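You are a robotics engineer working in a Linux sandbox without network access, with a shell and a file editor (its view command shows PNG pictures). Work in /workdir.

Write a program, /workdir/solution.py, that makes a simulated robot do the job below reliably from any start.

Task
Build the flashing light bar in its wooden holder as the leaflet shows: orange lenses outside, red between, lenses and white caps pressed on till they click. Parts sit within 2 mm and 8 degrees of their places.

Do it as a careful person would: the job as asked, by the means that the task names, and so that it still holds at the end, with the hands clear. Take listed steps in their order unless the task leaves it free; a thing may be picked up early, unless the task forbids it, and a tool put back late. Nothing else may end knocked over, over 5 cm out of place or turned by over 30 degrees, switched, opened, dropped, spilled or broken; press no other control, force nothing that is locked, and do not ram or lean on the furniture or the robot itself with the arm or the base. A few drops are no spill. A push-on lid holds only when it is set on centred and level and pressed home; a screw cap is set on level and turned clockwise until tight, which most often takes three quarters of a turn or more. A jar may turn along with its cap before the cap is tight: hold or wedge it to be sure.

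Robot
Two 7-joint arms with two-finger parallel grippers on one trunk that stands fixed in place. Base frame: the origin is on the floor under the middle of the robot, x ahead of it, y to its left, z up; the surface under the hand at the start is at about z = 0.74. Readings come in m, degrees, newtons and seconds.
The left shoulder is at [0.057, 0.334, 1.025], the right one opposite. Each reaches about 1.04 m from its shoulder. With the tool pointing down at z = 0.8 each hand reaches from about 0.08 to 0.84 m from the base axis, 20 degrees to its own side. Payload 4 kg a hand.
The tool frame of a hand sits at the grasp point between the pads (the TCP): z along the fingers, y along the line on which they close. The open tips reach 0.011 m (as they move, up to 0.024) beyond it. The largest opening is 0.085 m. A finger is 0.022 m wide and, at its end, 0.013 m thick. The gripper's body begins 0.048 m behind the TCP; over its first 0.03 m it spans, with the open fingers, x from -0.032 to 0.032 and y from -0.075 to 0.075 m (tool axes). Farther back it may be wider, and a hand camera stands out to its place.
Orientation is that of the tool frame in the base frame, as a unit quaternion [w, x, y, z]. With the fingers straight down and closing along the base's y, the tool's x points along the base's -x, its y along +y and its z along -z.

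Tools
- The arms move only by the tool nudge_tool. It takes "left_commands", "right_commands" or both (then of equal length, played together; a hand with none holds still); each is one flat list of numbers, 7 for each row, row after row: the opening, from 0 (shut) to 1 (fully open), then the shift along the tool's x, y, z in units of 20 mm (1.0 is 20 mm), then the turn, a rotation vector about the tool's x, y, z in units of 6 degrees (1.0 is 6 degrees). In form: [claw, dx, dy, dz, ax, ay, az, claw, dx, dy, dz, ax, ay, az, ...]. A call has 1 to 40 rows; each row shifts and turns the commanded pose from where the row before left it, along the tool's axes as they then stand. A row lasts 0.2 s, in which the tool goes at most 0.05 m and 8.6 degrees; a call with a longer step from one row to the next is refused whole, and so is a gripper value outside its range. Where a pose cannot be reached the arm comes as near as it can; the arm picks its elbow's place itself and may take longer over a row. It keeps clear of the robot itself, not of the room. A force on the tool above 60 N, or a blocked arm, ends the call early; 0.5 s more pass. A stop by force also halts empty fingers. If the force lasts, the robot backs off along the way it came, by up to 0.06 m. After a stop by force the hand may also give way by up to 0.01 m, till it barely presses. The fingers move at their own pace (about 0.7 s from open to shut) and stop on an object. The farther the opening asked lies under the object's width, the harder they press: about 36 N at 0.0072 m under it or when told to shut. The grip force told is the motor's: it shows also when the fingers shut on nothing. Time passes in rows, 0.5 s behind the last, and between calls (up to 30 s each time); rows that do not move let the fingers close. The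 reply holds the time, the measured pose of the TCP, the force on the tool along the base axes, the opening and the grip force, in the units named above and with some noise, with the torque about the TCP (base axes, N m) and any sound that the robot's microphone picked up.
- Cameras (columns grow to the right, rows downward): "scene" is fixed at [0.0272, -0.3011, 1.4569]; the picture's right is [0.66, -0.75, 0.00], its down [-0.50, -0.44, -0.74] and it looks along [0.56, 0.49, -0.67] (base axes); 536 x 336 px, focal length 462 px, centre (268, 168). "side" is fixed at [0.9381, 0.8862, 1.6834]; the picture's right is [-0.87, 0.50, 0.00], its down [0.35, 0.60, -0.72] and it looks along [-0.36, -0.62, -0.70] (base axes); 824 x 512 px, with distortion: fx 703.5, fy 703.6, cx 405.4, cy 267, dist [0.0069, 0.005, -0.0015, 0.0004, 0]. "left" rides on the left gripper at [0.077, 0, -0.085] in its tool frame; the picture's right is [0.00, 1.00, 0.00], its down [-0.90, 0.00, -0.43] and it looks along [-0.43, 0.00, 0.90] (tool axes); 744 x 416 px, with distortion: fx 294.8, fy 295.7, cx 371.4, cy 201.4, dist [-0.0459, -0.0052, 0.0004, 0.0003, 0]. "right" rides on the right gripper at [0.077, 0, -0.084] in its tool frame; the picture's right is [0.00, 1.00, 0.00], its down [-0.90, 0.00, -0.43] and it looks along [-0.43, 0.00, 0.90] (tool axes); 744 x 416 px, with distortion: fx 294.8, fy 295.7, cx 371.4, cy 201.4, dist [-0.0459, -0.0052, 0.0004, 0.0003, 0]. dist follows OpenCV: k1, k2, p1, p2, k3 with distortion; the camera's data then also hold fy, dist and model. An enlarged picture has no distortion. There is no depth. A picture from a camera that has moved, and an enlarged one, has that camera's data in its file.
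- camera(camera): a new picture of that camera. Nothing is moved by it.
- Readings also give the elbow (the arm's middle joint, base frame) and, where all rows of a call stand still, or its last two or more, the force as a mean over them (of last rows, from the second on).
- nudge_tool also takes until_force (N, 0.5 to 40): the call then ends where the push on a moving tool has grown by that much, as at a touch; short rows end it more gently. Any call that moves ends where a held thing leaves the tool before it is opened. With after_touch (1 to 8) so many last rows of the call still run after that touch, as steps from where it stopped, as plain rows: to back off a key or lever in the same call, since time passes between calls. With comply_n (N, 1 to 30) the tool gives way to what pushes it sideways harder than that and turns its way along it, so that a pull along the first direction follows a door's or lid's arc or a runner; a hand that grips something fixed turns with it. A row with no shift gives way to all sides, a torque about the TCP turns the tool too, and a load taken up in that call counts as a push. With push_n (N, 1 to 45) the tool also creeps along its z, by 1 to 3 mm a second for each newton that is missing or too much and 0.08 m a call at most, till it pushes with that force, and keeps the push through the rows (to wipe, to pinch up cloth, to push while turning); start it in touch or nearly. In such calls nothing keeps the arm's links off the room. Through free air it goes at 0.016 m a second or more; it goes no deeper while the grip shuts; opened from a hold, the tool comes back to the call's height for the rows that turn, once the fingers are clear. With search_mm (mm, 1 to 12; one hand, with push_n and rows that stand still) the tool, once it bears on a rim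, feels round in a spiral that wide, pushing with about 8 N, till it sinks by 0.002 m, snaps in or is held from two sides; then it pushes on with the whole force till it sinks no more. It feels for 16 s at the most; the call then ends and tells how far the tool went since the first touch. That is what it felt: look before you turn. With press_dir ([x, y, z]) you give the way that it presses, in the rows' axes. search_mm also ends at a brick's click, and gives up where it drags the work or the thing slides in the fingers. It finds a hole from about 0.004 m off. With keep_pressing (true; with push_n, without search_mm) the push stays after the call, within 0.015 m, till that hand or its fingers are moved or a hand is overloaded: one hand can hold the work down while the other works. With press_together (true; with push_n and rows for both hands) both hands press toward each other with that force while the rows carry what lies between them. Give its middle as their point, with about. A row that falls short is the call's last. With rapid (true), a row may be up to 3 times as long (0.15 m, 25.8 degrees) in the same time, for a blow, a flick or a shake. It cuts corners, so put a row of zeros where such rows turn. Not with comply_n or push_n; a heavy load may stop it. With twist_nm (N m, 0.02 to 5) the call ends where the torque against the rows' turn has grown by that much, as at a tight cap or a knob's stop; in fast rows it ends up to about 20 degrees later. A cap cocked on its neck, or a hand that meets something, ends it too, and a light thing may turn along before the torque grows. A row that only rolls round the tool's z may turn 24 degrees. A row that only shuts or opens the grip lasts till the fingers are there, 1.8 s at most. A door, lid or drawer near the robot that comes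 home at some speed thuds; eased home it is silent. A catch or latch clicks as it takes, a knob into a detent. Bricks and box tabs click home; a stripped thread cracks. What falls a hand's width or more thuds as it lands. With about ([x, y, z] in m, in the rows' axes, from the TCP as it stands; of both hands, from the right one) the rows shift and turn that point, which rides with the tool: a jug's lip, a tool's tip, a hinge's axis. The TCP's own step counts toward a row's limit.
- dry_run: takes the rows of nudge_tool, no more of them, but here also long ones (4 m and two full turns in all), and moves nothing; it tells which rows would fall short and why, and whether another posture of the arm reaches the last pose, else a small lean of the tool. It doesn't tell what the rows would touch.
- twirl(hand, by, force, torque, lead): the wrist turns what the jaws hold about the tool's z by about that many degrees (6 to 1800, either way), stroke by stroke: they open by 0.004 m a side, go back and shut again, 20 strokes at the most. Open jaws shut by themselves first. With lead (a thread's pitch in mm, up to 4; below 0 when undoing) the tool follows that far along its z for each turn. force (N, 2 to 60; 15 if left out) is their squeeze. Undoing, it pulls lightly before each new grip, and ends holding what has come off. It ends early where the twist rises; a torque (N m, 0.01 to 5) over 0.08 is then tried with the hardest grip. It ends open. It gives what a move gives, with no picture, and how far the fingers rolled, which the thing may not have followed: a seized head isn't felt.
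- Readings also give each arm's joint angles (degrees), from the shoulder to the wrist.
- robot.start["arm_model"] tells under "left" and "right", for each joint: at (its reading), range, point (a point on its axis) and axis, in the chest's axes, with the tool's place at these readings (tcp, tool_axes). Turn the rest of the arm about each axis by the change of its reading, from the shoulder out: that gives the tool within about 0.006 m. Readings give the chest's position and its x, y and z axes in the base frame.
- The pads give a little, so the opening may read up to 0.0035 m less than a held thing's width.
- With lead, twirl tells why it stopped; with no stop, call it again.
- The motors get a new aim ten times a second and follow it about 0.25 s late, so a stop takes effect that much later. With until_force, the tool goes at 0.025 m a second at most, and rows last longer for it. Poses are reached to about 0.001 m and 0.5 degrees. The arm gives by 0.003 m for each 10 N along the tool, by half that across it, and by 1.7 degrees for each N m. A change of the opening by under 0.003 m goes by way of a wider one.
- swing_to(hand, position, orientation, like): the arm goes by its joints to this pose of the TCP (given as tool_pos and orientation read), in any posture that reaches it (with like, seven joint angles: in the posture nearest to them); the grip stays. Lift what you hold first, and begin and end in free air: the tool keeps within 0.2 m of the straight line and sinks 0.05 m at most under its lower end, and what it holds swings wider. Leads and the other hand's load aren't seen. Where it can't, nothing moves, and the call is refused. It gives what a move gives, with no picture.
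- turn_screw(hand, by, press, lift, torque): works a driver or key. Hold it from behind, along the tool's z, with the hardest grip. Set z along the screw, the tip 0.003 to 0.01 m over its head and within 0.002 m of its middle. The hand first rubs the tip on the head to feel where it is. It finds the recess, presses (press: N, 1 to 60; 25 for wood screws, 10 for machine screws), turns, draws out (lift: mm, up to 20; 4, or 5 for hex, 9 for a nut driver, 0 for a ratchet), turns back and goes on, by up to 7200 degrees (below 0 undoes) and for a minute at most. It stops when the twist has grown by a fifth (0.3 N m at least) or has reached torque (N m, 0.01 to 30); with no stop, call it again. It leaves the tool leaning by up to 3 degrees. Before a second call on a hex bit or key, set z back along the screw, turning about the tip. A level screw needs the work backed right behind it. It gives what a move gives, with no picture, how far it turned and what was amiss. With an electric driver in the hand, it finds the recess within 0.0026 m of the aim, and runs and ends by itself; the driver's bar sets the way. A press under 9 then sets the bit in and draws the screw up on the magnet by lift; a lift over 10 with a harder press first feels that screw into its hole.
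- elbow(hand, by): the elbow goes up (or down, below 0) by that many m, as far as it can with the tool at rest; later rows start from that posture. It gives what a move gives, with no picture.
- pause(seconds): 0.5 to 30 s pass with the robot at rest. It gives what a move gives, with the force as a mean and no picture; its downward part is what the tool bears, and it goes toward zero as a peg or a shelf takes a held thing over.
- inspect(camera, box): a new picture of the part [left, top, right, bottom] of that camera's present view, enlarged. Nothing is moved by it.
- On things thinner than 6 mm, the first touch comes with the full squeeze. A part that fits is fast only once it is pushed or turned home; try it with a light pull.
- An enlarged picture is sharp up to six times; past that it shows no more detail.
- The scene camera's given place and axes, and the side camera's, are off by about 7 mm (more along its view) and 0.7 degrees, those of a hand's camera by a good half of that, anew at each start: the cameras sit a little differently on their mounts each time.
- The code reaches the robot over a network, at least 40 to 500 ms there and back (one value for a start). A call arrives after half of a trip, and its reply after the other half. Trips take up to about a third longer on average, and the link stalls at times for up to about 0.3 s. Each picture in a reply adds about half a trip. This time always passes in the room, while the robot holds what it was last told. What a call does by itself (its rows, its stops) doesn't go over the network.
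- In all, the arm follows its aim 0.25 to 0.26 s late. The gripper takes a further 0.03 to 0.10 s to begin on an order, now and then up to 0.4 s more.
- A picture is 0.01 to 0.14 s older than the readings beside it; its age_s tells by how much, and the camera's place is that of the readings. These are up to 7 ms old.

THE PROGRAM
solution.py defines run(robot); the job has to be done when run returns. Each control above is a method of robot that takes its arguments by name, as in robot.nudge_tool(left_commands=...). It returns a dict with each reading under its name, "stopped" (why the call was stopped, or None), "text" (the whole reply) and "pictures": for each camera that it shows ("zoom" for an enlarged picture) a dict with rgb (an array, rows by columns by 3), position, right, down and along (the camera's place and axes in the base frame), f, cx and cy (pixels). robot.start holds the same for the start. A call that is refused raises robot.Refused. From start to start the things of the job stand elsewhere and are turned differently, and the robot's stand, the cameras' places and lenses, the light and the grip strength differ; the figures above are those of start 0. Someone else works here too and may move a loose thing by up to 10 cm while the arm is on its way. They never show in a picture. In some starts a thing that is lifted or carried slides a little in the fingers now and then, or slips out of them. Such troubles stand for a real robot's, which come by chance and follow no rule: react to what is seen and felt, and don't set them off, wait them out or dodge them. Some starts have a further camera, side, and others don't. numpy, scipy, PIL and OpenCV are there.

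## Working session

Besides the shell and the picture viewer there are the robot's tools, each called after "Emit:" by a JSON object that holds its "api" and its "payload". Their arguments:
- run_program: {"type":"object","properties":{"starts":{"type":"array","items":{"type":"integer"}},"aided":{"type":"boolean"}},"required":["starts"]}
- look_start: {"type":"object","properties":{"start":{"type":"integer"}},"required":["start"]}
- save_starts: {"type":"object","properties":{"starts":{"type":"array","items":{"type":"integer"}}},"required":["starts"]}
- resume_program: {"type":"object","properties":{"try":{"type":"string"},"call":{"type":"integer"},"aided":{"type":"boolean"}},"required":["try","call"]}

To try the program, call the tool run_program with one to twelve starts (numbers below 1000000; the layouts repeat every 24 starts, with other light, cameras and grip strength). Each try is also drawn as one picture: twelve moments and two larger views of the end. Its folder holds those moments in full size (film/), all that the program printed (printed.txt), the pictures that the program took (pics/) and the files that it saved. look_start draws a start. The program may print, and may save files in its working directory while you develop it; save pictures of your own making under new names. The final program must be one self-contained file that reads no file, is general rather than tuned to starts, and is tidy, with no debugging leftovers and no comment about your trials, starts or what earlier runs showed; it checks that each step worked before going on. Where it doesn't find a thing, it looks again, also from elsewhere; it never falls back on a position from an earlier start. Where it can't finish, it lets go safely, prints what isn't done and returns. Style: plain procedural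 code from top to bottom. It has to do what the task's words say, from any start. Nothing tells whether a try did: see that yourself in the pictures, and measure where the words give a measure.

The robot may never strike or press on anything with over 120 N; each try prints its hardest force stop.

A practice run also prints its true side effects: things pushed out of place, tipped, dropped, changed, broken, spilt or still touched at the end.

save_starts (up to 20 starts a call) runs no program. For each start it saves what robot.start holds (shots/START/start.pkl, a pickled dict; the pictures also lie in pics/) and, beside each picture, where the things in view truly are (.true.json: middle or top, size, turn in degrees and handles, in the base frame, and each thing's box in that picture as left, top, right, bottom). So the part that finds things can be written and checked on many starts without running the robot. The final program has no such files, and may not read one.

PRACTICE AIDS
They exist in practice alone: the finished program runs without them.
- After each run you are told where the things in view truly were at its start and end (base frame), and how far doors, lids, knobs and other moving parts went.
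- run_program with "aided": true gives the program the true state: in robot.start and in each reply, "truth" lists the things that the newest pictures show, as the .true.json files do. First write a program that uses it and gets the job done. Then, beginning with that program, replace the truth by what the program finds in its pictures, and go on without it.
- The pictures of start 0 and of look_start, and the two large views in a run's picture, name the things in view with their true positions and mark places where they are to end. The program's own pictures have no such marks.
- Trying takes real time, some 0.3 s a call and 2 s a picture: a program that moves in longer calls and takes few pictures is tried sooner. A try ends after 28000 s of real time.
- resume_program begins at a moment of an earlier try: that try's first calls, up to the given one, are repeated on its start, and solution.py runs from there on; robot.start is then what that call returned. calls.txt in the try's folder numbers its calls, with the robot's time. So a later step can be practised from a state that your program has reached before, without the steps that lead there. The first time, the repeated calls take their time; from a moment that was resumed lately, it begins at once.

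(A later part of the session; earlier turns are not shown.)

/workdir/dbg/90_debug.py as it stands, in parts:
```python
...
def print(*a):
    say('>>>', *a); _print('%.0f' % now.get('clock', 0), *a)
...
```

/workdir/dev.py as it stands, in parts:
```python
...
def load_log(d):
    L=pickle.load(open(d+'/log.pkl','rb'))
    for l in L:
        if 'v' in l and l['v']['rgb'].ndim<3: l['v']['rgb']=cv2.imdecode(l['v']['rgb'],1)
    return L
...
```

```bash
cd /workdir; cat src/50_planning.py src/60_assembly.py; cat dbg/90_debug.py mk.sh lg.sh ed.py sv.py dev.py
```

```text
# ---------------------------------------------------------------- how to grip, and where to set down

GRIPS = {                      # the tool's yaws on the part, the height of the grip's middle and of the tips (mm)
    "flasher": ((0, 180, 90, 270), 3, 0), "cap": (range(0, 360, 15), 7, 4),
    "lens": (range(0, 360, 15), 11, 7.5), "cover": ((90, 270), 13, 8),
}
WEB = block(26.2, 22, 13, 16)  # of the cover between its middle holes, as the fingers' edges meet it
CLEARANCE = 1.3 * MM
LEANS = (0, 8, -8, 15, -15, 22, -22, 29, -29, 36, -36)


def hand_boxes(width, wide):
    """The hand as boxes in the tool's frame, while it opens from width to wide: x from, to, |y| from, to, front."""
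    tip, inner, outer = tip_reach(width) / MM, width / MM / 2, wide / MM / 2
    return np.array([
        (-11, 11, inner, outer + 13, tip), (-11, 11, inner, outer + 15, tip - 9), (-12, 12, inner, outer + 22, tip - 20),
        (-18, 18, 0, outer + 36, tip - 40), (-32, 32, 0, 75, -48), (50, 100, 0, 45, -66)]) * MM


def room_ahead(pose, boxes, points):
    """How far the hand can go on along its fingers before it comes too close to the points."""
    x, y, z = apply(np.linalg.inv(pose), points).T
    y, room = abs(y), 1.0
    for x_from, x_to, y_from, y_to, front in boxes:
        inside = (x > x_from - CLEARANCE) & (x < x_to + CLEARANCE) & (y > y_from - CLEARANCE / 2) & (y < y_to + CLEARANCE)
        room = min(room, z[inside].min(initial=1.0) - front - CLEARANCE * (front < boxes[0, 4] - MM))
    return room


def box_fronts(pose, boxes):
    return apply(pose, [(x, side * y, front) for *xs, _, y, front in boxes for x in xs for side in (-1, 1)])


def clear_of_leaflet(pose, boxes, part_x):
    """The leaflet stands behind the holder and the parts, and leans back."""
    corners = box_fronts(pose, boxes)
    return (corners[:, 0] - 0.45 * (corners[:, 2] - TABLE)).max() < max(part_x + 0.035, middle_of_work()[0] + 0.18)


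def grip_on(part, axes, offset, play, floor, points):
    """The tool's pose, the width and the bite of a grip that goes as deep as wanted or possible."""
    _, middle, tips = GRIPS[part["kind"]]
    body = apply(part["pose"], WEB if part["kind"] == "cover" else SURFACES[part["kind"]])
    pose = frame(apply(part["pose"], UP * middle * MM) + axes[:, 0] * offset, axes)
    local = apply(np.linalg.inv(pose), body)
    local = local[abs(local[:, 0]) < (11 * MM if part["kind"] != "cover" else 1)]
    width = np.ptp(local[:, 1])
    pose = pose @ frame([0, (local[:, 1].max() + local[:, 1].min()) / 2, 0])
    boxes = hand_boxes(width, width + 2 * play)
    heights = box_fronts(pose, boxes[:1])[:, 2] - apply(part["pose"], SHAPES[part["kind"]])[:, 2].min()
    depth = min(min(heights.max() - tips * MM, heights.min() - floor) / -axes[2, 2], room_ahead(pose, boxes, points))
    sides = (local[:, 1] > local[:, 1].max() - 1.5 * MM, local[:, 1] < local[:, 1].min() + 1.5 * MM)
    bite = depth + tip_reach(width) - max(local[side, 2].min() for side in sides)
    return pose @ frame([0, 0, depth]), width, bite, boxes


def seat_goals(hand, part, pose, seats):
    """The seats that this hand reaches with such a grip, best first, each with the part's pose in it."""
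    goals = []
    for seat in seats:
        for spin in (0,) if part["kind"] == "flasher" else (0, 180):
            goal = work["holder"] @ seat["place"] @ frame([0, 0, 0], turn(UP, spin))
            tool = goal @ np.linalg.inv(part["pose"]) @ pose
            swing = abs(wrist_yaw(hand, tool) - wrist_yaw(hand, pose))
            if seat["name"] == part["name"] and can_reach(hand, tool[:3, 3], tool) and (part["kind"] != "cover" or swing < 95):
                goals.append((strain(hand, tool) + swing / 400, seat, goal))
    return sorted(goals, key=lambda goal: goal[0])


def strain(hand, pose):
    """A cost that grows toward the limits of the wrist and of the arm's reach."""
    twist = abs(SIDE[hand] * wrist_yaw(hand, pose) - sum(YAW_RANGE) / 2)
    return (twist / 150) ** 4 + 4 * stretch(hand, pose[:3, 3], pose)


def plan_grip(part, seats):
    """The best grip on a loose part; it has a seat if the part can go there at once. None if there is no grip."""
    kind, best, junk = part["kind"], None, clutter()
    yaws, _, tips = GRIPS[kind]
    for hand in SIDE:
        points = obstacles(part)
        points = points[np.linalg.norm(points - part["pose"][:3, 3], axis=1) < 0.14]
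        for yaw, lean, offset, play in itertools.product(yaws, LEANS, (0, 6, -6, 11, -11), (4.5, 2.5)):
            if offset and kind != "flasher" or abs(offset) > 6 and yaw % 180 or abs(lean) > 22 and kind == "cover":
                continue
            own = part["pose"][:3, :3] @ turn(UP, yaw)
            axes = fingers_down(bearing(own[:, 0]), lean)
            cost = abs(lean) / 8 + abs(offset) / 10 + (play < 3) / 2 + 4 * abs(own[2, 1])
            square = abs(lean) <= 15 * (kind == "cover") and not (offset or kind == "flasher" and yaw % 180)
            square = square and tilt_of(part["pose"]) < 5
            if (best and cost + 10 * (not square) > best["cost"]) or not can_reach(hand, part["pose"][:3, 3] + UP * 0.025, axes):
                continue
            turned = dict(part, pose=frame(part["pose"][:3, 3], own)) if kind in ROUND else part
            floor = (tips - 0.8 * (kind == "cover") if square else min(tips, 1.3)) * MM
            pose, width, bite, boxes = grip_on(turned, axes, offset * MM, play * MM, floor, points)
            if bite < 2 * MM or not can_reach(hand, pose[:3, 3], pose) or not clear_of_leaflet(pose, boxes, part["pose"][0, 3]):
                continue
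            goals = seat_goals(hand, turned, pose, seats) if square and bite > 4 * MM else []
            cost += strain(hand, pose) + (goals[0][0] if goals else 14) + 8 * max(1 - bite / (4.5 * MM), 0)
            cost += 6 * junk[cells(box_fronts(pose, boxes[:3]))].mean()
            cost += 7 * sum(angle_between(pose, old) < 20 for old in part["failed"])
            cost -= distance(hover_over(pose), tool_pose(hand)) < 15 * MM and angle_between(pose, tool_pose(hand)) < 7
            if not best or cost < best["cost"]:
                best = {"cost": cost, "hand": hand, "part": part, "lies": turned["pose"], "pose": pose, "width": width,
                        "wide": width + 2 * play * MM, "seat": goals[0][1] if goals else None,
                        "goal": goals[0][2] if goals else None}
    return best


def hover_over(pose):
    return ahead(pose, -80 * MM)


def plan_set_down(hand, load, seats):
    """The tool's pose for setting the load on free mat, where a hand can grip it for one of the seats."""
    part, here, points = load["part"], tool_pose(hand), obstacles(load["part"])
    room = cv2.distanceTransform(np.uint8(work["bare"] & ~covered(points, CELL)), cv2.DIST_L2, 5) * CELL
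    spots = np.stack(np.meshgrid(np.arange(-0.15, 0.15, 0.008), np.arange(-0.23, 0.25, 0.008), 0), axis=-1).reshape(-1, 3)
    spots = spots + middle_of_work()
    takers = [other for other in SIDE for seat in seats if seat["name"] == part["name"]
              and can_reach(other, apply(work["holder"] @ seat["place"], UP * 0.03), fingers_down(SIDE[other] * 90))]
    needed = np.min([stretch(other, spots + UP * 0.08, fingers_down(0)) for other in takers or SIDE], axis=0)
    too_far = (needed > REACH - 0.01) * (15 + 400 * (needed - REACH))
    boxes, options = hand_boxes(load["width"], load["wide"]), []
    lean = here[:3, :3] @ fingers_down(wrist_yaw(hand, here)).T
    outline = SURFACES[part["kind"]][::3 if part["kind"] != "cover" else 29]
    if part["kind"] == "flasher":
        outline = np.vstack([outline, block(22, 56, 0, 0)])
    own_yaw = bearing((here @ load["grip"])[:, 0])
    spins = range(-90, 91, 15) if part["kind"] != "cover" else [wrap(2 * (bearing(work["holder"][:, 0]) - own_yaw)) / 2]
    for spin in spins:
        tool = frame([0, 0, 0], turn(UP, spin) @ lean @ fingers_down(wrist_yaw(hand, here)))
        held = tool @ load["grip"]
        tool = shifted(tool, -np.append(held[:2, 3], apply(held, SHAPES[part["kind"]])[:, 2].min()))
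        foot = np.vstack([apply(tool @ load["grip"], outline), box_fronts(tool, boxes[:1])])
        free = room[cells(spots[:, None] + foot)].min(axis=1)
        costs = too_far - np.minimum(free, 15 * MM) / MM + abs(spin) / 90
        costs += 8 * np.linalg.norm(spots - here[:3, 3], axis=1)
        usable = (free > 0) & can_reach(hand, spots + tool[:3, 3], tool)
        options += [(cost, shifted(tool, spot)) for cost, spot in zip(costs[usable], spots[usable])]
    for _, pose in sorted(options, key=lambda option: option[0]):
        if room_ahead(pose, boxes, points) > 0 and clear_of_leaflet(pose, boxes, 0):
            return pose
    return load["taken at"]


# ---------------------------------------------------------------- taking, setting down and fitting

RISE = {"flasher": 8, "cover": 24, "cap": 8, "lens": 4}      # how high over its seat a part first meets it, in mm
HELD_FREEDOM = {"cover": (1, 1, 3, 3, 3, 3), "cap": (3, 0.7, 2, 1, 5, 0), "lens": (3, 0.7, 2, 1, 5, 0)}


def look_again(robot, hand, part):
    """Measures a loose part anew from close by; one that is gone is struck from the list."""
    middle = part["pose"][:3, 3] if part["kind"] == "flasher" else on_table(part["pose"][:3, 3])
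    view = look(robot, hand, apply(part["pose"], SHAPES[part["kind"]]), 30)
    if not any(other is part for other in take_stock(view, part["kind"], middle, (0.025, 0.025))):
        forget(part)
        work["lost at"] = middle
        raise Trouble(f"the {part['name']} is not where it was seen")


def approach(robot, plan, seats):
    """Hovers over the part and plans anew by what is seen there, till the plan stands."""
    for _ in range(4):
        hand = plan["hand"]
        arms[hand]["width"] = plan["wide"]
        travel(robot, hand, hover_over(plan["pose"]))
        look_again(robot, hand, plan["part"])
        plan, old = plan_grip(plan["part"], seats), plan
        if not plan:
            raise Trouble(f"there is no room to grip the {old['part']['name']}")
        if plan["hand"] == hand and distance(plan["pose"], old["pose"]) < 0.015 and angle_between(plan["pose"], old["pose"]) < 20:
            return plan
    raise Trouble(f"no steady view of the {plan['part']['name']}")


def take(robot, plan):
    """Goes down by touch and grips. The thin flashers need the finger tips right down, and a mild squeeze."""
    hand, part, pose = plan["hand"], plan["part"], plan["pose"]
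    thin = part["kind"] == "flasher"
    arms[hand]["width"] = plan["wide"]
    part["failed"].append(pose)
    move(robot, hand, hover_over(pose), ahead(pose, -40 * MM))
    if (feel_toward(robot, hand, ahead(pose, -34 * MM), ahead(pose, -12 * MM)) > 4 * MM
            or feel_toward(robot, hand, ahead(pose, -8 * MM), ahead(pose, 2.5 * MM * thin)) > 3.5 * MM):
        move(robot, hand, hover_over(pose))
        raise Trouble(f"the fingers met something on the way to the {part['name']}")
    for _ in range(4):
        x, _, z = change_between(pose, tool_pose(hand))[:3]
        if plan["seat"] and (abs(x) > 0.6 * MM or z < -1.2 * MM and not now["stopped"]):
            feel_toward(robot, hand, ahead(pose, 1.2 * MM * thin))
    set_fingers(robot, hand, plan["width"] - 4 * MM if thin else 0)
    if not max(plan["width"] - 11 * MM, arms[hand]["width"] + MM) < opening(hand) < plan["width"] + 3 * MM:
        set_fingers(robot, hand, plan["wide"])
        move(robot, hand, hover_over(pose))
        raise Trouble(f"the fingers did not close on the {part['name']} as they should")
    part["failed"].pop()
    grip = np.linalg.inv(tool_pose(hand)) @ plan["lies"]
    grip[1, 3] = (np.linalg.inv(pose) @ plan["lies"])[1, 3]
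    arms[hand]["load"] = {"part": part, "grip": grip, "width": opening(hand), "wide": plan["wide"], "taken at": pose}
    move(robot, hand, shifted(pose, UP * 0.02), step=10 * MM)
    check_load(hand)


def let_go(robot, hand, wide):
    """Opens the fingers and draws them back; the part stays where it was held."""
    load, arms[hand]["load"] = arms[hand]["load"], None
    load["part"].update(pose=tool_pose(hand) @ load["grip"], failed=[])
    set_fingers(robot, hand, wide)
    move(robot, hand, ahead(tool_pose(hand), -15 * MM))
    move(robot, hand, ahead(tool_pose(hand), -65 * MM))


def set_down(robot, hand, seats):
    load = arms[hand]["load"]
    pose = plan_set_down(hand, load, seats)
    travel(robot, hand, shifted(pose, UP * 0.025))
    feel_toward(robot, hand, shifted(pose, UP * -3 * MM))
    check_load(hand)
    let_go(robot, hand, load["wide"])
    lies = load["part"]["pose"]
    load["part"]["pose"] = frame(on_table(lies[:3, 3]), turn(UP, bearing(lies[:, 0])))


def measure_grip(robot, hand):
    """Finds how the part sits in the fingers now."""
    load = arms[hand]["load"]
    kind, pose = load["part"]["kind"], tool_pose(hand) @ load["grip"]
    view = look(robot, hand, apply(pose, SHAPES[kind]), 22)
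    if kind == "flasher":
        guesses = [fit_print(view, nudged(pose, in_units((x, 0, 0, 0, 0, 0))), (3, 0.5, 2, 1, 8, 1), (1.0, 0.5))
                   for x in (0, -3, 3, -6, 6)]
        pose, score = fit_print(view, max(guesses, key=lambda fit: fit[1])[0], (3, 1, 1.5, 1, 8, 1), (0.5, 0.25))
    else:
        pose, score = fit_outline([view], pose, OUTLINES[kind], LOOKS[kind][0], HELD_FREEDOM[kind], 5)
    if score > (0.65 if kind == "flasher" else 0.3):
        load["grip"] = np.linalg.inv(view["tool"]) @ pose


def tool_for(hand, goal):
    """The tool's pose that brings the held part to the goal; a slight tilt is left for the seat to take out."""
    grip = arms[hand]["load"]["grip"]
    tool = goal @ np.linalg.inv(grip)
    if angle_between(tool, frame(tool[:3, 3], fingers_down(wrist_yaw(hand, tool)))) < 2:
        tool[:3, :3] = fingers_down(wrist_yaw(hand, tool))
    return shifted(tool, goal[:3, 3] - (tool @ grip)[:3, 3])


def push(robot, hand, force, rows=4, **options):
    play(robot, hand, [tool_pose(hand)] * rows, push_n=force, **options)
    check_load(hand)


def fit_in(robot, hand, seat, goal):
    """Sets the held part into its seat by touch, and presses it on if it is to click."""
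    load = arms[hand]["load"]
    part, kind = load["part"], load["part"]["kind"]
    rise = RISE[kind] * MM
    travel(robot, hand, shifted(tool_for(hand, goal), UP * (rise + 10 * MM)))
    measure_grip(robot, hand)
    tool = tool_for(hand, goal)
    if tool[2, 2] > -np.cos(np.radians(6)) or kind == "flasher" and abs(load["grip"][0, 3]) > 1.3 * MM:
        raise Trouble(f"the {part['name']} sits askew in the fingers")
    now["clicked"] = False
    for attempt in range(3):
        move(robot, hand, shifted(tool, UP * (rise + 4 * MM)))
        feel_toward(robot, hand, shifted(tool, UP * (rise + 1 * MM)), shifted(tool, UP * -3 * MM))
        check_load(hand)
        if kind in ROUND and not now["clicked"]:
            push(robot, hand, 20, 6)
        elif tool_pose(hand)[2, 3] > tool[2, 3] + 2.5 * MM:
            push(robot, hand, 9, 2, search_mm=3)
        if now["clicked"] if kind in ROUND else tool_pose(hand)[2, 3] < tool[2, 3] + 2.5 * MM:
            break
    else:
        raise Trouble(f"the {part['name']} did not go into its place")
    let_go(robot, hand, load["width"] + 7 * MM)
    part.update(seat=seat, pose=goal)
    seat["part"] = part


def next_plan(robot, seats):
    """The easiest grip toward filling one of the seats, or one that clears the way to it."""
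    def wanted():
        return [part for part in loose_parts() if any(seat["name"] == part["name"] for seat in seats)]
    if not wanted() and not search(robot, seats[0]["name"].split()[-1], wanted):
        return None
    neighbours = [other for other in loose_parts() for part in wanted()
                  if other is not part and distance(other["pose"], part["pose"]) < 0.14]
    for group in (wanted(), neighbours):
        plans = [plan for plan in (plan_grip(part, seats) for part in group) if plan]
        if plans:
            return min(plans, key=lambda plan: plan["cost"])
    return None


def free_hands(robot, seats):
    """After a trouble: what is still in the fingers is set down on the mat."""
    for hand in SIDE:
        try:
            if arms[hand]["load"]:
                note(robot.pause(seconds=0.5))
                check_load(hand)
                set_down(robot, hand, seats)
        except (Trouble, robot.Refused) as trouble:
            print("Trouble:", trouble)


def fill(robot, seats):
    """Does one step of the leaflet; tells whether it is complete."""
    for _ in range(8 + 5 * len(seats)):
        empty = [seat for seat in seats if not seat["part"]]
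        if not empty:
            return True
        try:
            plan = next_plan(robot, empty)
            if not plan:
                break
            plan = approach(robot, plan, empty)
            take(robot, plan)
            if plan["seat"]:
                fit_in(robot, plan["hand"], plan["seat"], plan["goal"])
            else:
                set_down(robot, plan["hand"], empty)
        except (Trouble, robot.Refused) as trouble:
            print("Trouble:", trouble)
            free_hands(robot, empty)
    return False


def run(robot):
    for memory in (arms, now, work, parts):
        memory.clear()
    steps = [[{"name": name, "place": frame([x * MM, 0, z * MM]), "part": None} for name, x, z in step] for step in STEPS]
    set_up_arms(robot)
    try:
        for hand in SIDE:
            park(robot, hand, swing=True)
        get_to_know(robot)
        for seats in steps:
            if not fill(robot, seats):
                break
    except (Trouble, robot.Refused) as trouble:
        print("Trouble:", trouble)
    for hand in SIDE:
        park(robot, hand)
    missing = [seat["name"] for seats in steps for seat in seats if not seat["part"]]
    print("Not done: " + ", ".join(missing) if missing else "The light bar is built.")


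# ---- development logging
import pickle, time, traceback
LOG, VIEWS = [], []
_print = print
def say(*a):
    LOG.append('%6.1f ' % now.get('clock', 0) + ' '.join(str(x) for x in a))
    open('log.txt', 'a').write(LOG[-1] + '\n')
def print(*a):
    say('>>>', *a); _print('%.0f' % now.get('clock', 0), *a)
def mm(v): return '[' + ' '.join('%.1f' % (x / MM) for x in v) + ']'
def six(c): return mm(c[:3]) + '(' + ' '.join('%.1f' % x for x in np.degrees(c[3:])) + ')'
def rel(p): return mm(p[:3, 3] - (middle_of_work() if work.get('holder') is not None else 0))
def wrapped(name, before=None, after=None):
    f = globals()[name]
    def g(*a, **k):
        t = time.process_time(); memo = before(*a, **k) if before else None
        r = f(*a, **k)
        if after: after(r, memo, time.process_time() - t, *a, **k)
        return r
    globals()[name] = g
def _look(v, m, t, robot, hand, *a, **k):
    import inspect as I
    tag = I.stack()[2].function
    w = {k: x for k, x in v.items() if isinstance(k, str)}; w['rgb'] = cv2.imencode('.png', v['rgb'])[1]
    load = arms[hand]['load']
    VIEWS.append(dict(v=w, tag=tag, clock=now['clock'], truth=now.get('truth'), holder=work.get('holder'), hand=hand, grip=load and load['grip'].copy(), kind=load and load['part']['kind']))
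    say('look #%d' % (len(VIEWS) - 1), tag)
wrapped('look', None, _look)
def _play(r, m, t, robot, hand, poses, **k):
    r = now
    if k or r['stopped'] or r.get('heard') or distance(tool_pose(hand), poses[-1]) > 7 * MM or (len(poses) == 1 and arms[hand]['width'] < opening(hand) - MM / 2):
        say('  play', hand, k, 'miss', mm(tool_pose(hand)[:3, 3] - poses[-1][:3, 3]), 'F', r[hand + '_ft_force'], 'w %.1f/%.0fN' % (opening(hand) / MM, r[hand + '_grip_force']), 'heard', r.get('heard'), (r['stopped'] or '')[:150 if 'until_force' not in k or 'changed by' not in (r['stopped'] or '') else 18],
            [l for l in r['text'].split('\n') if 'search' in l or 'felt' in l])
wrapped('play', None, _play)
wrapped('calibrate', None, lambda r, m, t, *a: say('calibrate', six(r[0]), mm(r[1][:3, 3]), '%.2f' % bearing(r[1][:, 0]), 'score %.2f' % r[2], 't %.1f' % t))
wrapped('find', None, lambda r, m, t, v, kind, *a, **k: say('  find', kind, ['%s y%.0f t%.0f q%.2f' % (rel(p), bearing(p[:, 0]), tilt_of(p), q) for p, q in r], 't %.1f' % t))
def _plan(p, m, t, part, seats):
    say('  plan', part['name'], rel(part['pose']), 't %.1f' % t, p and '%s cost %.1f yaw %.0f lean %.0f w %.1f/%.1f z %.1f seat %s' % (p['hand'], p['cost'], wrist_yaw(p['hand'], p['pose']), 180 - tilt_of(p['pose']), p['width'] / MM, p['wide'] / MM, (p['pose'][2, 3] - TABLE) / MM, p['seat'] and p['seat']['place'][0, 3]))
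wrapped('plan_grip', None, _plan)
wrapped('plan_set_down', None, lambda r, m, t, hand, *a: say('  set down at', rel(r), 'yaw %.0f' % wrist_yaw(hand, r), 't %.1f' % t))
wrapped('take', lambda robot, p: say('TAKE', p['part']['name'], p['hand']), lambda r, m, t, robot, p: say('  took w %.1f' % (opening(p['hand']) / MM), 'grip', mm(arms[p['hand']]['load']['grip'][:3, 3])))
wrapped('measure_grip', lambda robot, hand: arms[hand]['load']['grip'].copy(), lambda r, m, t, robot, hand: say('  grip change', six(change_between(m, arms[hand]['load']['grip'])), 'now', mm(arms[hand]['load']['grip'][:3, 3]), 'q %.2f' % work.get('q', -1)))
wrapped('fit_outline', None, lambda r, *a, **k: work.update(q=r[1]))
wrapped('fit_print', None, lambda r, *a, **k: work.update(q=r[1]))
wrapped('fit_in', lambda robot, hand, seat, goal: (work.update(goal=goal), say('FIT', seat['name'], seat['place'][0, 3])), lambda *a: say('  fitted'))
def _held(hand):
    if arms[hand]['load'] and 'goal' in work:
        say('    part-goal', six(change_between(work['goal'], tool_pose(hand) @ arms[hand]['load']['grip'])))
wrapped('feel_toward', None, lambda r, m, t, robot, hand, *goal: _held(hand))
wrapped('push', None, lambda r, m, t, robot, hand, *a, **k: _held(hand))
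_run = run
def run(robot):
    try:
        _run(robot)
        view_from(robot, 'right' if middle_of_work()[1] < 0 else 'left', middle_of_work(), 0, 0.25, 20)
        look(robot, 'right' if middle_of_work()[1] < 0 else 'left', apply(work['holder'], block(260, 80, 0, 46)))
    except Exception:
        print(traceback.format_exc())
    pickle.dump(VIEWS, open('log.pkl', 'wb'))
    pickle.dump({k: v for k, v in work.items()}, open('work.pkl', 'wb'))
#!/bin/bash
cd /workdir
if [ "$1" = final ]; then cat src/*.py > solution.py; else cat src/*.py dbg/90_debug.py $@ > solution.py; fi
python -c "import ast;ast.parse(open('solution.py').read())" && wc -l solution.py
#!/bin/bash
# lg.sh run from to
grep -v "find.*\[\]" /workdir/runs/$1/log.txt | awk -v a=$2 -v b=$3 '$1>=a && $1<=b' | grep -v "  plan " | sed -e "s/heard None//; s/{'until_force': 4}/feel/; s/ \[\]$//; s/stopped in row \([0-9]*\) (\?[a-z ]*)\?:\?/STOP\1/; s/; the comm.*//; s/play left/L/; s/play right/R/; s/^ *//; s/  */ /g" | cut -c1-${4:-150}
import re,glob
def sub(a,b,n=1):
    hits=[f for f in glob.glob('/workdir/src/*.py')+['/workdir/dbg/90_debug.py'] if a in open(f).read()]
    tot=sum(open(f).read().count(a) for f in hits)
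    assert tot>=1 and (n is None or tot==n),(a,tot)
    for f in hits: s=open(f).read(); open(f,'w').write(s.replace(a,b))
def func(name,text):
    """replace (or delete) a top-level function"""
    for f in glob.glob('/workdir/src/*.py'):
        s=open(f).read(); m=re.search(r'^def %s\(.*?(?=\n\n\n|\Z)'%name,s,re.S|re.M)
        if m:
            tail=s[m.end():]
            new=text.strip('\n')
            if not new: tail=tail[3:]
            elif not tail: tail='\n'
            open(f,'w').write(s[:m.start()]+new+tail); return
    raise KeyError(name)
from dev import *
# sv.py run cols scale idx...
L=load_log(sys.argv[1]); ims=[]
for i in sys.argv[4:]:
    for k in ([int(i)] if i.lstrip('-').isdigit() else [k for k,l in enumerate(L) if l['tag']==i]):
        im=L[k]['v']['rgb'].copy(); cv2.putText(im,'%d %s %.0f'%(k,L[k]['tag'],L[k]['clock']),(5,25),0,.8,(255,255,0),2); ims.append(im)
sheet(ims,int(sys.argv[2]),'tmp/a.png',float(sys.argv[3]))
import pickle, sys, glob, os, time
import numpy as np, cv2
np.set_printoptions(precision=3, suppress=True, linewidth=170)
def load_src(*names):
    g={}
    for f in sorted(glob.glob('/workdir/src/*.py')):
        if not names or any(n in f for n in names): exec(compile(open(f).read(),f,'exec'),g)
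    return g
def load_log(d):
    L=pickle.load(open(d+'/log.pkl','rb'))
    for l in L:
        if 'v' in l and l['v']['rgb'].ndim<3: l['v']['rgb']=cv2.imdecode(l['v']['rgb'],1)
    return L
def sheet(imgs,cols,out,scale=1):
    imgs=[cv2.resize(i,None,fx=scale,fy=scale,interpolation=cv2.INTER_AREA if scale<1 else cv2.INTER_CUBIC) for i in imgs]
    h=max(i.shape[0] for i in imgs); w=max(i.shape[1] for i in imgs)
    rows=(len(imgs)+cols-1)//cols
    S=np.zeros((rows*h,cols*w,3),np.uint8)
    for k,i in enumerate(imgs):
        if i.ndim==2: i=np.dstack([i]*3)
        S[k//cols*h:k//cols*h+i.shape[0],k%cols*w:k%cols*w+i.shape[1]]=i
    cv2.imwrite(out,S[...,::-1])
```

```bash
cd /workdir; ls runs/016 runs/016/*|head -40
```

```text
ls: cannot access 'runs/016/*': No such file or directory
```

View /workdir/start0/pics/000_side.png

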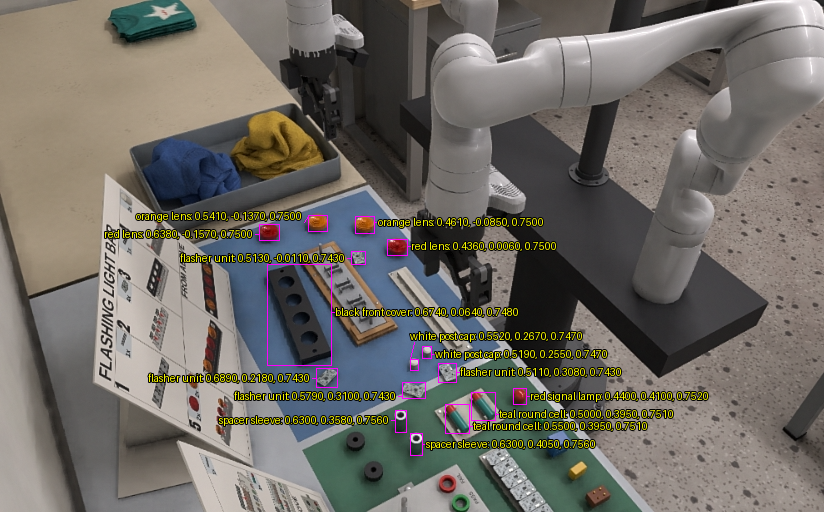

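```bash
cd /workdir; ls runs | tail -12; ls runs/016_* | head -30
```

```text
012_start8
012_start9
013_start0
013_start1
013_start2
013_start5
014_start0
015_start0
016_start0
016_start1
016_start2
016_start5
runs/016_start0:
calls.txt
film
film.png
log.pkl
log.txt
pics
printed.txt
solution.py
work.pkl

runs/016_start1:
calls.txt
film
film.png
log.pkl
log.txt
pics
printed.txt
solution.py
work.pkl

runs/016_start2:
calls.txt
film
film.png
log.pkl
log.txt
pics
printed.txt
```

```bash
cd /workdir; ./lg.sh 016_start5 0 2000 140 | tail -150; python sv.py runs/016_start5 1 1.5 -1
```

```text
277.4 fitted
286.1 look #20 look_again
286.1 find flasher ['[-99.6 175.9 7.4] y136 t34 q0.86'] t 2.0
286.1 TAKE flasher left
292.0 L feel miss [3.1 1.6 1.4] F [-0.3, -0.2, -0.3] w 29.9/0N 
293.8 L feel miss [-0.3 -0.3 2.1] F [0.6, 0.6, 0.5] w 29.9/0N STOP5
297.2 >>> Trouble: the fingers did not close on the flasher as they should
300.1 look #21 look_again
300.1 find flasher ['[-86.1 174.0 2.7] y161 t18 q0.86'] t 1.7
305.8 look #22 look_again
305.8 find flasher ['[-86.3 174.6 0.5] y161 t18 q0.80'] t 1.9
305.8 TAKE flasher left
311.8 L feel miss [-0.5 -1.6 -0.5] F [0.4, -0.4, 0.7] w 29.5/0N 
313.6 L feel miss [0.8 0.2 2.1] F [0.0, 0.4, 1.3] w 29.8/0N STOP4
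314.8 L {} miss [-0.4 0.3 0.5] F [-0.6, -0.8, 2.8] w 20.7/13N 
315.8 took w 20.7 grip [-1.3 0.2 22.1]
315.8 set down at [27.3 177.8 27.9] yaw 161 t 0.6
320.3 L feel miss [0.3 0.8 2.3] F [-0.7, -0.5, 0.6] w 20.7/13N STOP6
320.3 part-goal [-202.7 27.1 -8.9](-14.3 -15.5 -107.1)
324.8 look #23 look_again
324.8 find flasher ['[24.5 179.3 -1.3] y162 t1 q0.80'] t 1.5
324.8 TAKE flasher left
329.7 L feel miss [-0.6 0.3 1.0] F [0.4, 0.3, 0.3] w 30.1/0N 
331.3 L feel miss [-0.9 -0.9 1.5] F [0.1, 0.4, 0.5] w 30.1/0N 
332.4 L {} miss [-0.1 -1.0 0.2] F [0.4, -0.9, 1.4] w 20.8/13N 
333.7 took w 20.8 grip [0.3 0.0 23.4]
333.7 FIT flasher -0.024
338.3 look #24 measure_grip
338.3 grip change [-0.1 -0.5 -1.1](-0.2 0.9 0.3) now [0.4 -0.5 24.6] q 0.74
340.6 L {} miss [-0.1 -1.1 -0.0] F [-0.3, 0.6, -0.1] w 20.8/13N 
342.3 L feel miss [0.5 0.6 2.3] F [1.0, 0.1, 0.3] w 20.8/13N STOP4
342.3 part-goal [-0.4 0.5 -0.8](-0.2 0.6 0.1)
345.1 fitted
349.3 look #25 look_again
349.3 find cover ['[94.5 -66.1 -0.9] y-94 t0 q1.00'] t 1.7
349.3 TAKE cover left
354.4 L feel miss [-1.5 -0.9 -0.6] F [0.3, -0.9, -0.3] w 34.9/0N 
355.6 L feel miss [-0.5 -0.1 1.0] F [0.4, 0.2, 0.4] w 34.9/0N 
356.8 L {} miss [0.0 0.0 -0.1] F [1.1, 0.1, 0.0] w 17.6/23N 
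357.9 took w 17.6 grip [0.2 -0.0 32.7]
357.9 FIT cover 0.0
359.8 look #26 measure_grip
359.8 grip change [2.0 -0.9 -0.7](-1.5 0.9 -0.3) now [-0.7 2.0 33.4] q 0.52
361.1 L {} miss [0.2 -0.7 -0.2] F [0.4, -0.1, -1.1] w 17.6/23N 
363.0 L feel miss [-0.6 -0.2 13.5] F [-1.2, -0.8, 1.3] w 17.6/22N STOP6
363.0 part-goal [0.2 -0.7 10.5](-0.1 0.1 0.1)
366.3 L {'push_n': 9, 'search_mm': 3} miss [0.9 -1.0 -12.3] F [0.1, -0.3, 1.0] w 17.6/23N STOP2 it sank and bears again, or is held from two
366.3 part-goal [1.1 0.0 -1.8](-0.5 0.2 -0.6)
369.3 fitted
373.9 look #27 look_again
373.9 find cap ['[-13.4 193.6 -0.0] y0 t0 q1.00'] t 0.2
373.9 TAKE cap left
377.8 L feel miss [1.3 0.2 0.9] F [0.5, 0.0, 0.2] w 24.8/0N 
379.2 L feel miss [0.6 -0.7 0.1] F [0.3, -0.1, -0.9] w 24.8/0N 
380.0 L feel miss [-0.3 -0.1 0.2] F [0.4, 0.1, 0.4] w 24.8/0N 
381.0 L {} miss [0.1 0.0 0.1] F [-0.3, 0.5, 1.0] w 14.9/23N 
382.0 took w 14.9 grip [-0.1 0.0 28.5]
382.0 FIT cap -0.10400000000000001
383.8 look #28 measure_grip
383.8 grip change [-0.0 0.0 0.0](0.0 0.0 -0.0) now [-0.1 0.0 28.5] q 0.27
384.9 L {} miss [-0.6 0.0 -0.4] F [-0.1, -0.9, -0.1] w 14.9/23N 
386.6 L feel miss [0.4 -0.5 4.2] F [0.1, -0.5, 0.2] w 14.9/22N STOP4
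386.6 part-goal [-0.6 -0.2 1.2](0.5 0.2 0.1)
388.4 L {'push_n': 20} miss [0.7 -0.2 -5.8] F [-6.0, 0.2, 17.1] w 14.9/23N heard snap 
388.4 part-goal [-0.8 -1.0 -4.6](0.2 0.2 0.1)
390.6 L {} miss [-0.5 0.5 -11.3] F [-0.5, -0.2, 0.6] w 22.1/0N 
391.6 fitted
394.1 look #29 look_again
394.1 find cap ['[131.6 163.8 0.0] y0 t0 q1.00'] t 0.2
394.1 TAKE cap left
398.0 L feel miss [0.8 -0.9 -1.4] F [-0.8, -0.7, 0.7] w 24.0/0N 
399.2 L feel miss [0.5 -0.9 0.5] F [0.6, -0.5, 0.4] w 24.0/0N 
400.1 L feel miss [-0.3 1.5 0.2] F [-1.4, 0.5, -0.4] w 24.0/0N 
400.9 L feel miss [-0.4 -0.5 -0.5] F [0.2, 0.5, 0.5] w 24.0/0N 
401.9 L {} miss [0.1 0.0 0.0] F [0.1, -0.5, 0.0] w 14.9/23N 
403.1 took w 14.9 grip [-0.5 0.0 27.7]
403.1 FIT cap 0.10400000000000001
405.9 look #30 measure_grip
405.9 grip change [0.0 0.0 0.0](0.0 0.0 0.0) now [-0.5 0.0 27.7] q 0.26
407.1 L {} miss [0.6 -0.0 -0.7] F [-0.6, 0.3, 1.1] w 14.9/23N 
408.7 L feel miss [0.5 0.6 4.5] F [-0.1, 0.7, 0.8] w 14.9/23N STOP4
408.7 part-goal [0.5 -0.6 1.5](-0.1 0.2 -0.0)
410.5 L {'push_n': 20} miss [-0.6 -0.9 -5.5] F [-7.5, 4.4, 18.6] w 14.9/22N heard snap 
410.5 part-goal [-0.4 -0.1 -4.0](-0.3 0.3 -0.0)
412.8 L {} miss [0.0 0.0 -12.5] F [-0.3, -0.2, -0.4] w 21.3/0N 
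413.8 fitted
419.4 look #31 look_again
419.4 find lens ['[-138.9 -59.6 0.1] y0 t0 q0.74'] t 0.2
419.4 TAKE red lens left
423.6 L feel miss [0.7 0.1 0.3] F [0.2, -0.2, -0.3] w 47.8/0N 
424.8 L feel miss [-0.3 -0.7 0.4] F [0.0, -0.1, 0.1] w 47.8/0N 
426.0 L {} miss [-0.1 0.2 0.1] F [1.8, 0.7, 0.2] w 38.5/23N 
427.0 took w 38.5 grip [-0.1 0.0 30.5]
427.0 FIT red lens -0.024
430.1 look #32 measure_grip
430.1 grip change [-0.5 -0.4 -0.2](0.0 1.4 0.0) now [0.3 -0.4 30.8] q 0.69
431.1 L {} miss [0.5 -0.6 -0.0] F [-1.3, -1.2, 0.3] w 38.5/23N 
432.4 L feel miss [0.7 -0.9 1.0] F [0.8, 0.7, 2.9] w 38.5/23N heard snap 
432.4 part-goal [-1.1 -0.7 -2.0](0.1 1.3 -0.5)
435.2 fitted
439.0 look #33 look_again
439.0 find lens ['[-90.6 -151.6 0.1] y0 t0 q0.86'] t 0.1
439.0 TAKE orange lens left
443.0 L feel miss [-0.6 -1.0 -1.3] F [0.0, -0.8, 1.3] w 47.7/0N 
444.2 L feel miss [-0.1 0.5 -0.6] F [-0.4, 0.4, 0.4] w 47.7/0N 
445.7 L {} miss [0.4 -0.5 0.3] F [-0.8, -0.1, 0.5] w 38.8/23N 
446.9 took w 38.8 grip [0.0 0.0 30.0]
446.9 FIT orange lens -0.07200000000000001
449.6 look #34 measure_grip
449.6 grip change [-1.1 -0.4 0.6](-0.3 2.1 -0.0) now [1.1 -0.4 29.4] q 0.68
450.6 L {} miss [0.4 0.1 0.7] F [0.0, 0.0, 0.4] w 38.8/22N 
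451.8 L feel miss [0.3 -0.5 2.0] F [-0.1, 0.1, 1.6] w 38.8/23N 
451.8 part-goal [-0.6 -0.1 -1.0](0.3 0.1 -0.3)
453.6 L {'push_n': 20} miss [0.8 -0.3 -0.9] F [-3.8, 1.6, 19.2] w 38.8/22N heard snap 
453.6 part-goal [-0.9 -1.0 -1.9](0.1 0.1 -0.3)
456.3 L {} miss [0.4 0.3 -11.4] F [-0.2, -0.5, -1.6] w 45.5/0N 
457.3 fitted
466.3 look #35 look_again
466.3 find lens ['[-147.6 -169.0 -0.2] y2 t0 q0.82'] t 0.1
466.3 TAKE orange lens right
470.2 R feel miss [-0.7 1.7 -0.2] F [-0.4, 1.0, 0.6] w 48.1/0N 
471.4 R feel miss [0.8 -0.1 0.2] F [0.8, -0.4, 0.1] w 48.1/0N 
472.2 R feel miss [0.9 -0.2 0.1] F [-0.6, -1.1, -0.9] w 48.1/0N 
473.0 R feel miss [-0.8 -0.5 -0.8] F [-0.1, -0.4, -0.1] w 48.1/0N 
473.8 R feel miss [-0.0 0.2 0.0] F [-0.6, 0.2, 0.1] w 48.1/0N 
475.3 R {} miss [-0.1 -0.1 0.1] F [-0.7, 0.2, 0.2] w 38.7/22N 
476.3 took w 38.7 grip [-0.1 0.0 30.2]
476.3 FIT orange lens 0.07200000000000001
479.5 look #36 measure_grip
479.5 grip change [-0.4 0.4 2.2](-0.0 1.7 0.0) now [0.3 0.4 28.0] q 0.66
480.7 R {} miss [0.5 -0.6 0.7] F [0.1, -0.9, 0.5] w 38.7/23N 
482.1 R feel miss [0.0 0.5 3.2] F [-0.4, -0.5, 0.2] w 38.7/22N heard snap STOP3
482.1 part-goal [-0.4 0.1 0.2](0.0 1.2 -0.1)
485.1 fitted
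487.9 look #37 look_again
487.9 find lens ['[14.6 -206.2 0.5] y-2 t0 q0.79'] t 0.2
487.9 TAKE red lens right
491.9 R feel miss [0.5 -0.3 1.2] F [-0.2, 0.6, 0.1] w 47.7/0N 
493.4 R feel miss [-0.0 0.0 0.4] F [-0.3, 0.3, 0.0] w 47.7/0N 
494.9 R {} miss [0.1 0.0 0.4] F [-0.2, 0.1, -0.2] w 38.6/22N 
495.9 took w 38.6 grip [-0.1 -0.0 30.9]
495.9 FIT red lens 0.024
498.1 look #38 measure_grip
498.1 grip change [-1.1 0.6 1.5](0.1 0.6 -0.0) now [1.0 0.6 29.4] q 0.66
499.3 R {} miss [-0.2 -0.3 0.0] F [-1.1, -0.1, 0.0] w 38.6/23N 
501.0 R feel miss [-0.2 -0.6 2.9] F [0.7, -0.2, 0.9] w 38.6/23N heard snap STOP3
501.0 part-goal [0.6 -0.2 -0.1](0.1 0.7 0.1)
503.8 fitted
508.4 >>> The light bar is built.
511.9 look #39 run
```

View /workdir/tmp/a.png

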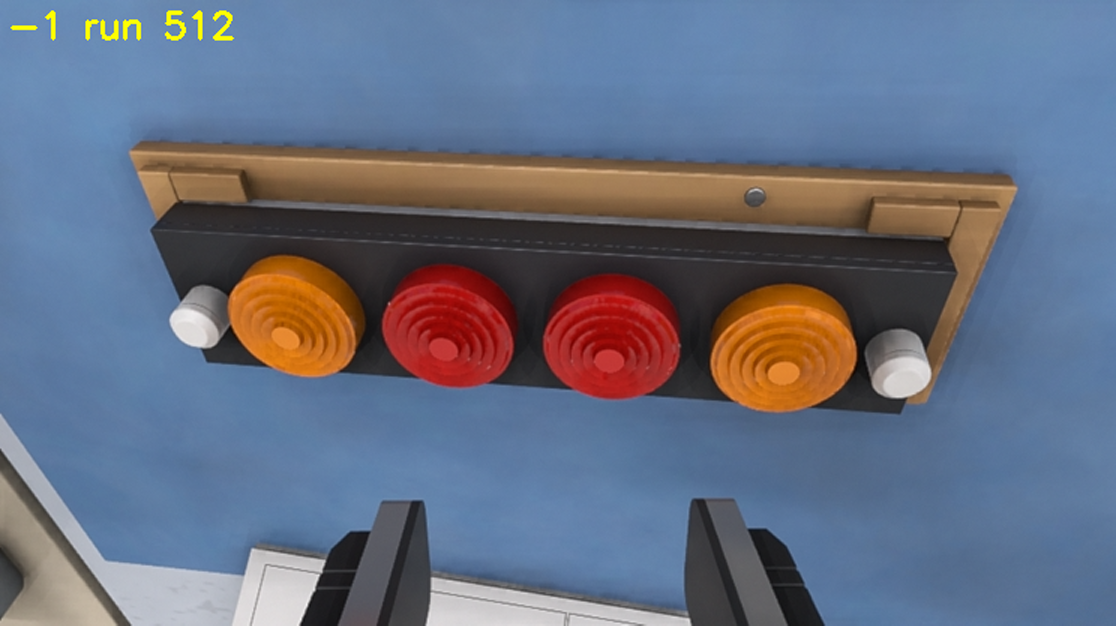

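```bash
cd /workdir; for s in 0 1 2 5; do echo == $s; ./lg.sh 016_start$s 0 2000 170 | awk '/FIT flasher/{p=1} p{print} /fitted|Trouble/{p=0}' | grep -v "look #\|play\|R {} miss\|L {} miss\|feel miss"; done
```

```text
== 0
127.5 FIT flasher -0.07200000000000001
129.9 grip change [0.0 0.3 -0.3](0.3 -0.6 -0.4) now [0.3 -0.3 24.2] q 0.72
133.2 part-goal [0.5 -0.8 -0.3](0.4 -0.7 0.1)
136.1 fitted
152.9 FIT flasher -0.024
159.2 grip change [0.7 0.3 0.3](0.1 -0.7 -0.1) now [0.7 -0.3 23.8] q 0.72
163.0 part-goal [-0.2 -0.9 8.0](0.2 -0.6 -0.2)
180.2 L {'push_n': 9, 'search_mm': 3} miss [-4.0 -2.6 -7.8] F [-1.8, 3.8, 9.7] w 21.4/13N 
180.2 part-goal [2.2 -5.0 0.2](0.1 -0.1 1.6)
184.4 fitted
201.4 FIT flasher 0.024
204.9 grip change [-0.0 0.3 -0.3](0.4 -0.4 0.1) now [-0.4 -0.3 24.2] q 0.72
208.9 part-goal [-0.8 -0.7 -0.1](0.4 -0.7 -0.1)
211.8 fitted
256.3 FIT flasher 0.07200000000000001
262.7 grip change [0.4 -0.2 -0.6](0.9 0.0 -0.3) now [0.0 0.2 24.5] q 0.73
266.1 part-goal [0.3 1.1 7.2](1.2 -0.8 -0.1)
269.2 R {'push_n': 9, 'search_mm': 3} miss [0.1 -0.4 -7.6] F [-0.1, -0.2, -0.3] w 20.8/14N STOP2 it sank and bears again, or is held from two sides
269.2 part-goal [0.5 1.2 -0.4](1.1 -0.3 0.1)
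272.2 fitted
== 1
129.2 FIT flasher -0.07200000000000001
133.8 grip change [-0.9 0.8 -0.5](0.0 -0.2 0.2) now [-0.8 -0.8 25.2] q 0.72
137.5 part-goal [0.1 1.4 7.3](0.0 -0.4 0.2)
147.9 L {'push_n': 9, 'search_mm': 3} miss [-0.5 1.3 -8.0] F [0.4, -1.0, 1.1] w 20.8/10N STOP2 it sank and bears again, or is held from two sides
147.9 part-goal [-1.3 0.5 -0.8](-0.8 -0.3 -0.3)
151.0 fitted
197.7 FIT flasher 0.07200000000000001
200.1 grip change [-0.1 -0.3 0.0](0.1 0.6 0.1) now [0.1 -0.3 24.7] q 0.73
203.7 part-goal [0.2 0.2 7.7](-0.0 0.5 0.1)
210.3 R {'push_n': 9, 'search_mm': 3} miss [-0.3 1.3 -7.8] F [-0.6, -1.2, 1.6] w 20.9/11N STOP2 it sank and bears again, or is held from two sides
210.3 part-goal [-1.0 -0.2 -0.1](-0.3 0.3 0.4)
213.2 fitted
262.1 FIT flasher 0.024
267.7 grip change [-0.6 -0.3 0.4](-0.8 0.5 -0.6) now [0.6 -0.3 24.4] q 0.74
271.1 part-goal [0.5 0.1 7.9](-0.9 0.4 -0.3)
278.1 R {'push_n': 9, 'search_mm': 3} miss [-1.0 2.1 -7.7] F [0.0, -0.6, 0.6] w 21.1/11N STOP2 it sank and bears again, or is held from two sides
278.1 part-goal [-1.6 -0.8 0.2](-0.8 0.4 0.0)
281.1 fitted
330.1 FIT flasher -0.024
333.1 grip change [-1.0 -0.3 0.2](-0.7 1.8 0.4) now [0.9 -0.3 24.3] q 0.73
336.6 part-goal [0.2 1.5 8.0](-0.8 2.1 0.2)
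344.0 R {'push_n': 9, 'search_mm': 3} miss [0.4 2.3 -7.5] F [-1.0, -1.1, 0.6] w 21.0/9N STOP2 it sank and bears again, or is held from two sides
344.0 part-goal [-1.8 2.1 0.5](-0.3 1.4 0.5)
346.9 fitted
== 2
148.3 FIT flasher -0.07200000000000001
152.2 grip change [-0.2 0.7 0.1](-0.3 -0.5 -0.6) now [-0.4 -0.7 24.3] q 0.73
156.0 part-goal [0.5 0.2 7.8](-0.2 -0.5 -0.2)
159.6 L {'push_n': 9, 'search_mm': 3} miss [-0.4 0.3 -7.9] F [0.8, 1.1, 0.9] w 20.7/16N STOP2 it sank and bears again, or is held from two sides
159.6 part-goal [0.1 -0.3 -0.1](-0.4 -0.4 0.1)
163.1 fitted
177.4 FIT flasher -0.024
181.3 grip change [-0.5 0.8 -0.5](0.2 -0.5 0.0) now [-0.4 -0.8 24.6] q 0.72
185.5 part-goal [-0.6 -0.5 7.2](0.1 -1.0 0.1)
203.3 L {'push_n': 9, 'search_mm': 3} miss [0.2 0.6 -7.7] F [-3.8, -7.2, 8.9] w 20.7/16N 
203.3 part-goal [-1.2 -0.3 -0.5](0.1 -1.0 -1.0)
207.1 fitted
221.7 FIT flasher 0.024
229.8 grip change [0.5 -0.8 0.3](0.1 1.0 -0.4) now [0.8 -0.8 24.0] q 0.72
234.6 part-goal [-0.3 -0.6 0.3](0.2 1.2 -0.1)
238.1 fitted
339.0 FIT flasher 0.07200000000000001
344.1 grip change [-1.1 0.8 -0.4](-0.2 -0.7 0.2) now [-0.9 -0.8 24.6] q 0.73
348.3 part-goal [0.8 0.0 7.4](0.5 -0.7 -0.2)
365.7 L {'push_n': 9, 'search_mm': 3} miss [-4.1 0.9 -3.9] F [2.8, 4.5, 6.0] w 20.9/16N 
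365.7 part-goal [-0.1 -4.0 3.5](0.7 -0.7 -2.5)
368.1 part-goal [1.1 -1.3 7.1](-0.3 -0.1 -0.2)
377.7 L {'push_n': 9, 'search_mm': 3} miss [1.1 2.2 -7.7] F [0.1, -0.6, 1.9] w 20.9/16N STOP2 it sank and bears again, or is held from two sides
377.7 part-goal [-1.0 -0.2 -0.6](-0.2 -0.2 -0.2)
381.2 fitted
== 5
140.8 FIT flasher -0.07200000000000001
146.4 grip change [-0.4 -0.5 -1.0](-0.0 0.6 0.5) now [-0.8 -0.5 25.1] q 0.73
150.0 part-goal [0.3 -0.1 2.0](0.3 -0.0 -0.2)
152.8 fitted
199.7 FIT flasher 0.07200000000000001
202.9 grip change [-0.3 0.4 0.8](-0.4 0.9 0.4) now [-0.0 0.4 23.0] q 0.74
206.7 part-goal [-0.6 -0.9 0.7](-0.3 0.7 -0.1)
209.6 fitted
259.1 FIT flasher 0.024
263.9 grip change [-0.9 0.4 1.0](-0.5 0.1 0.6) now [1.1 0.4 22.7] q 0.73
267.2 part-goal [0.5 -0.5 8.9](-0.7 -0.3 0.1)
274.5 R {'push_n': 9, 'search_mm': 3} miss [-0.5 2.4 -7.9] F [0.6, -0.6, 0.7] w 20.8/13N STOP2 it sank and bears again, or is held from two sides
274.5 part-goal [-1.9 -0.9 1.0](-0.5 -0.3 0.5)
277.4 fitted
333.7 FIT flasher -0.024
338.3 grip change [-0.1 -0.5 -1.1](-0.2 0.9 0.3) now [0.4 -0.5 24.6] q 0.74
342.3 part-goal [-0.4 0.5 -0.8](-0.2 0.6 0.1)
345.1 fitted
```

```bash
cd /workdir; python - <<'E'
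from dev import *
for s in (0,1,2,5):
    L=load_log('runs/016_start%d'%s)
    print(s,[(k,l['tag'][:7],l['kind']) for k,l in enumerate(L) if l['tag']=='measure_grip'])
E
python sv.py runs/016_start0 3 0.7 measure_grip
```

```text
0 [(13, 'measure', 'flasher'), (15, 'measure', 'flasher'), (17, 'measure', 'flasher'), (20, 'measure', 'flasher'), (22, 'measure', 'cover'), (24, 'measure', 'cap'), (26, 'measure', 'cap'), (28, 'measure', 'lens'), (30, 'measure', 'lens'), (32, 'measure', 'lens'), (34, 'measure', 'lens')]
1 [(13, 'measure', 'flasher'), (16, 'measure', 'flasher'), (19, 'measure', 'flasher'), (22, 'measure', 'flasher'), (25, 'measure', 'cover'), (27, 'measure', 'cover'), (29, 'measure', 'cover'), (31, 'measure', 'cover'), (33, 'measure', 'cover'), (35, 'measure', 'cover'), (37, 'measure', 'cover'), (39, 'measure', 'cover'), (41, 'measure', 'cover'), (43, 'measure', 'cover'), (45, 'measure', 'cover'), (47, 'measure', 'cover')]
2 [(13, 'measure', 'flasher'), (15, 'measure', 'flasher'), (17, 'measure', 'flasher'), (24, 'measure', 'flasher'), (26, 'measure', 'cover'), (28, 'measure', 'cover'), (30, 'measure', 'cover'), (32, 'measure', 'cover'), (34, 'measure', 'cover'), (36, 'measure', 'cover'), (38, 'measure', 'cover'), (40, 'measure', 'cover'), (42, 'measure', 'cover'), (44, 'measure', 'cover'), (46, 'measure', 'cover'), (48, 'measure', 'cover'), (50, 'measure', 'cover')]
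5 [(13, 'measure', 'flasher'), (16, 'measure', 'flasher'), (19, 'measure', 'flasher'), (24, 'measure', 'flasher'), (26, 'measure', 'cover'), (28, 'measure', 'cap'), (30, 'measure', 'cap'), (32, 'measure', 'lens'), (34, 'measure', 'lens'), (36, 'measure', 'lens'), (38, 'measure', 'lens')]
```

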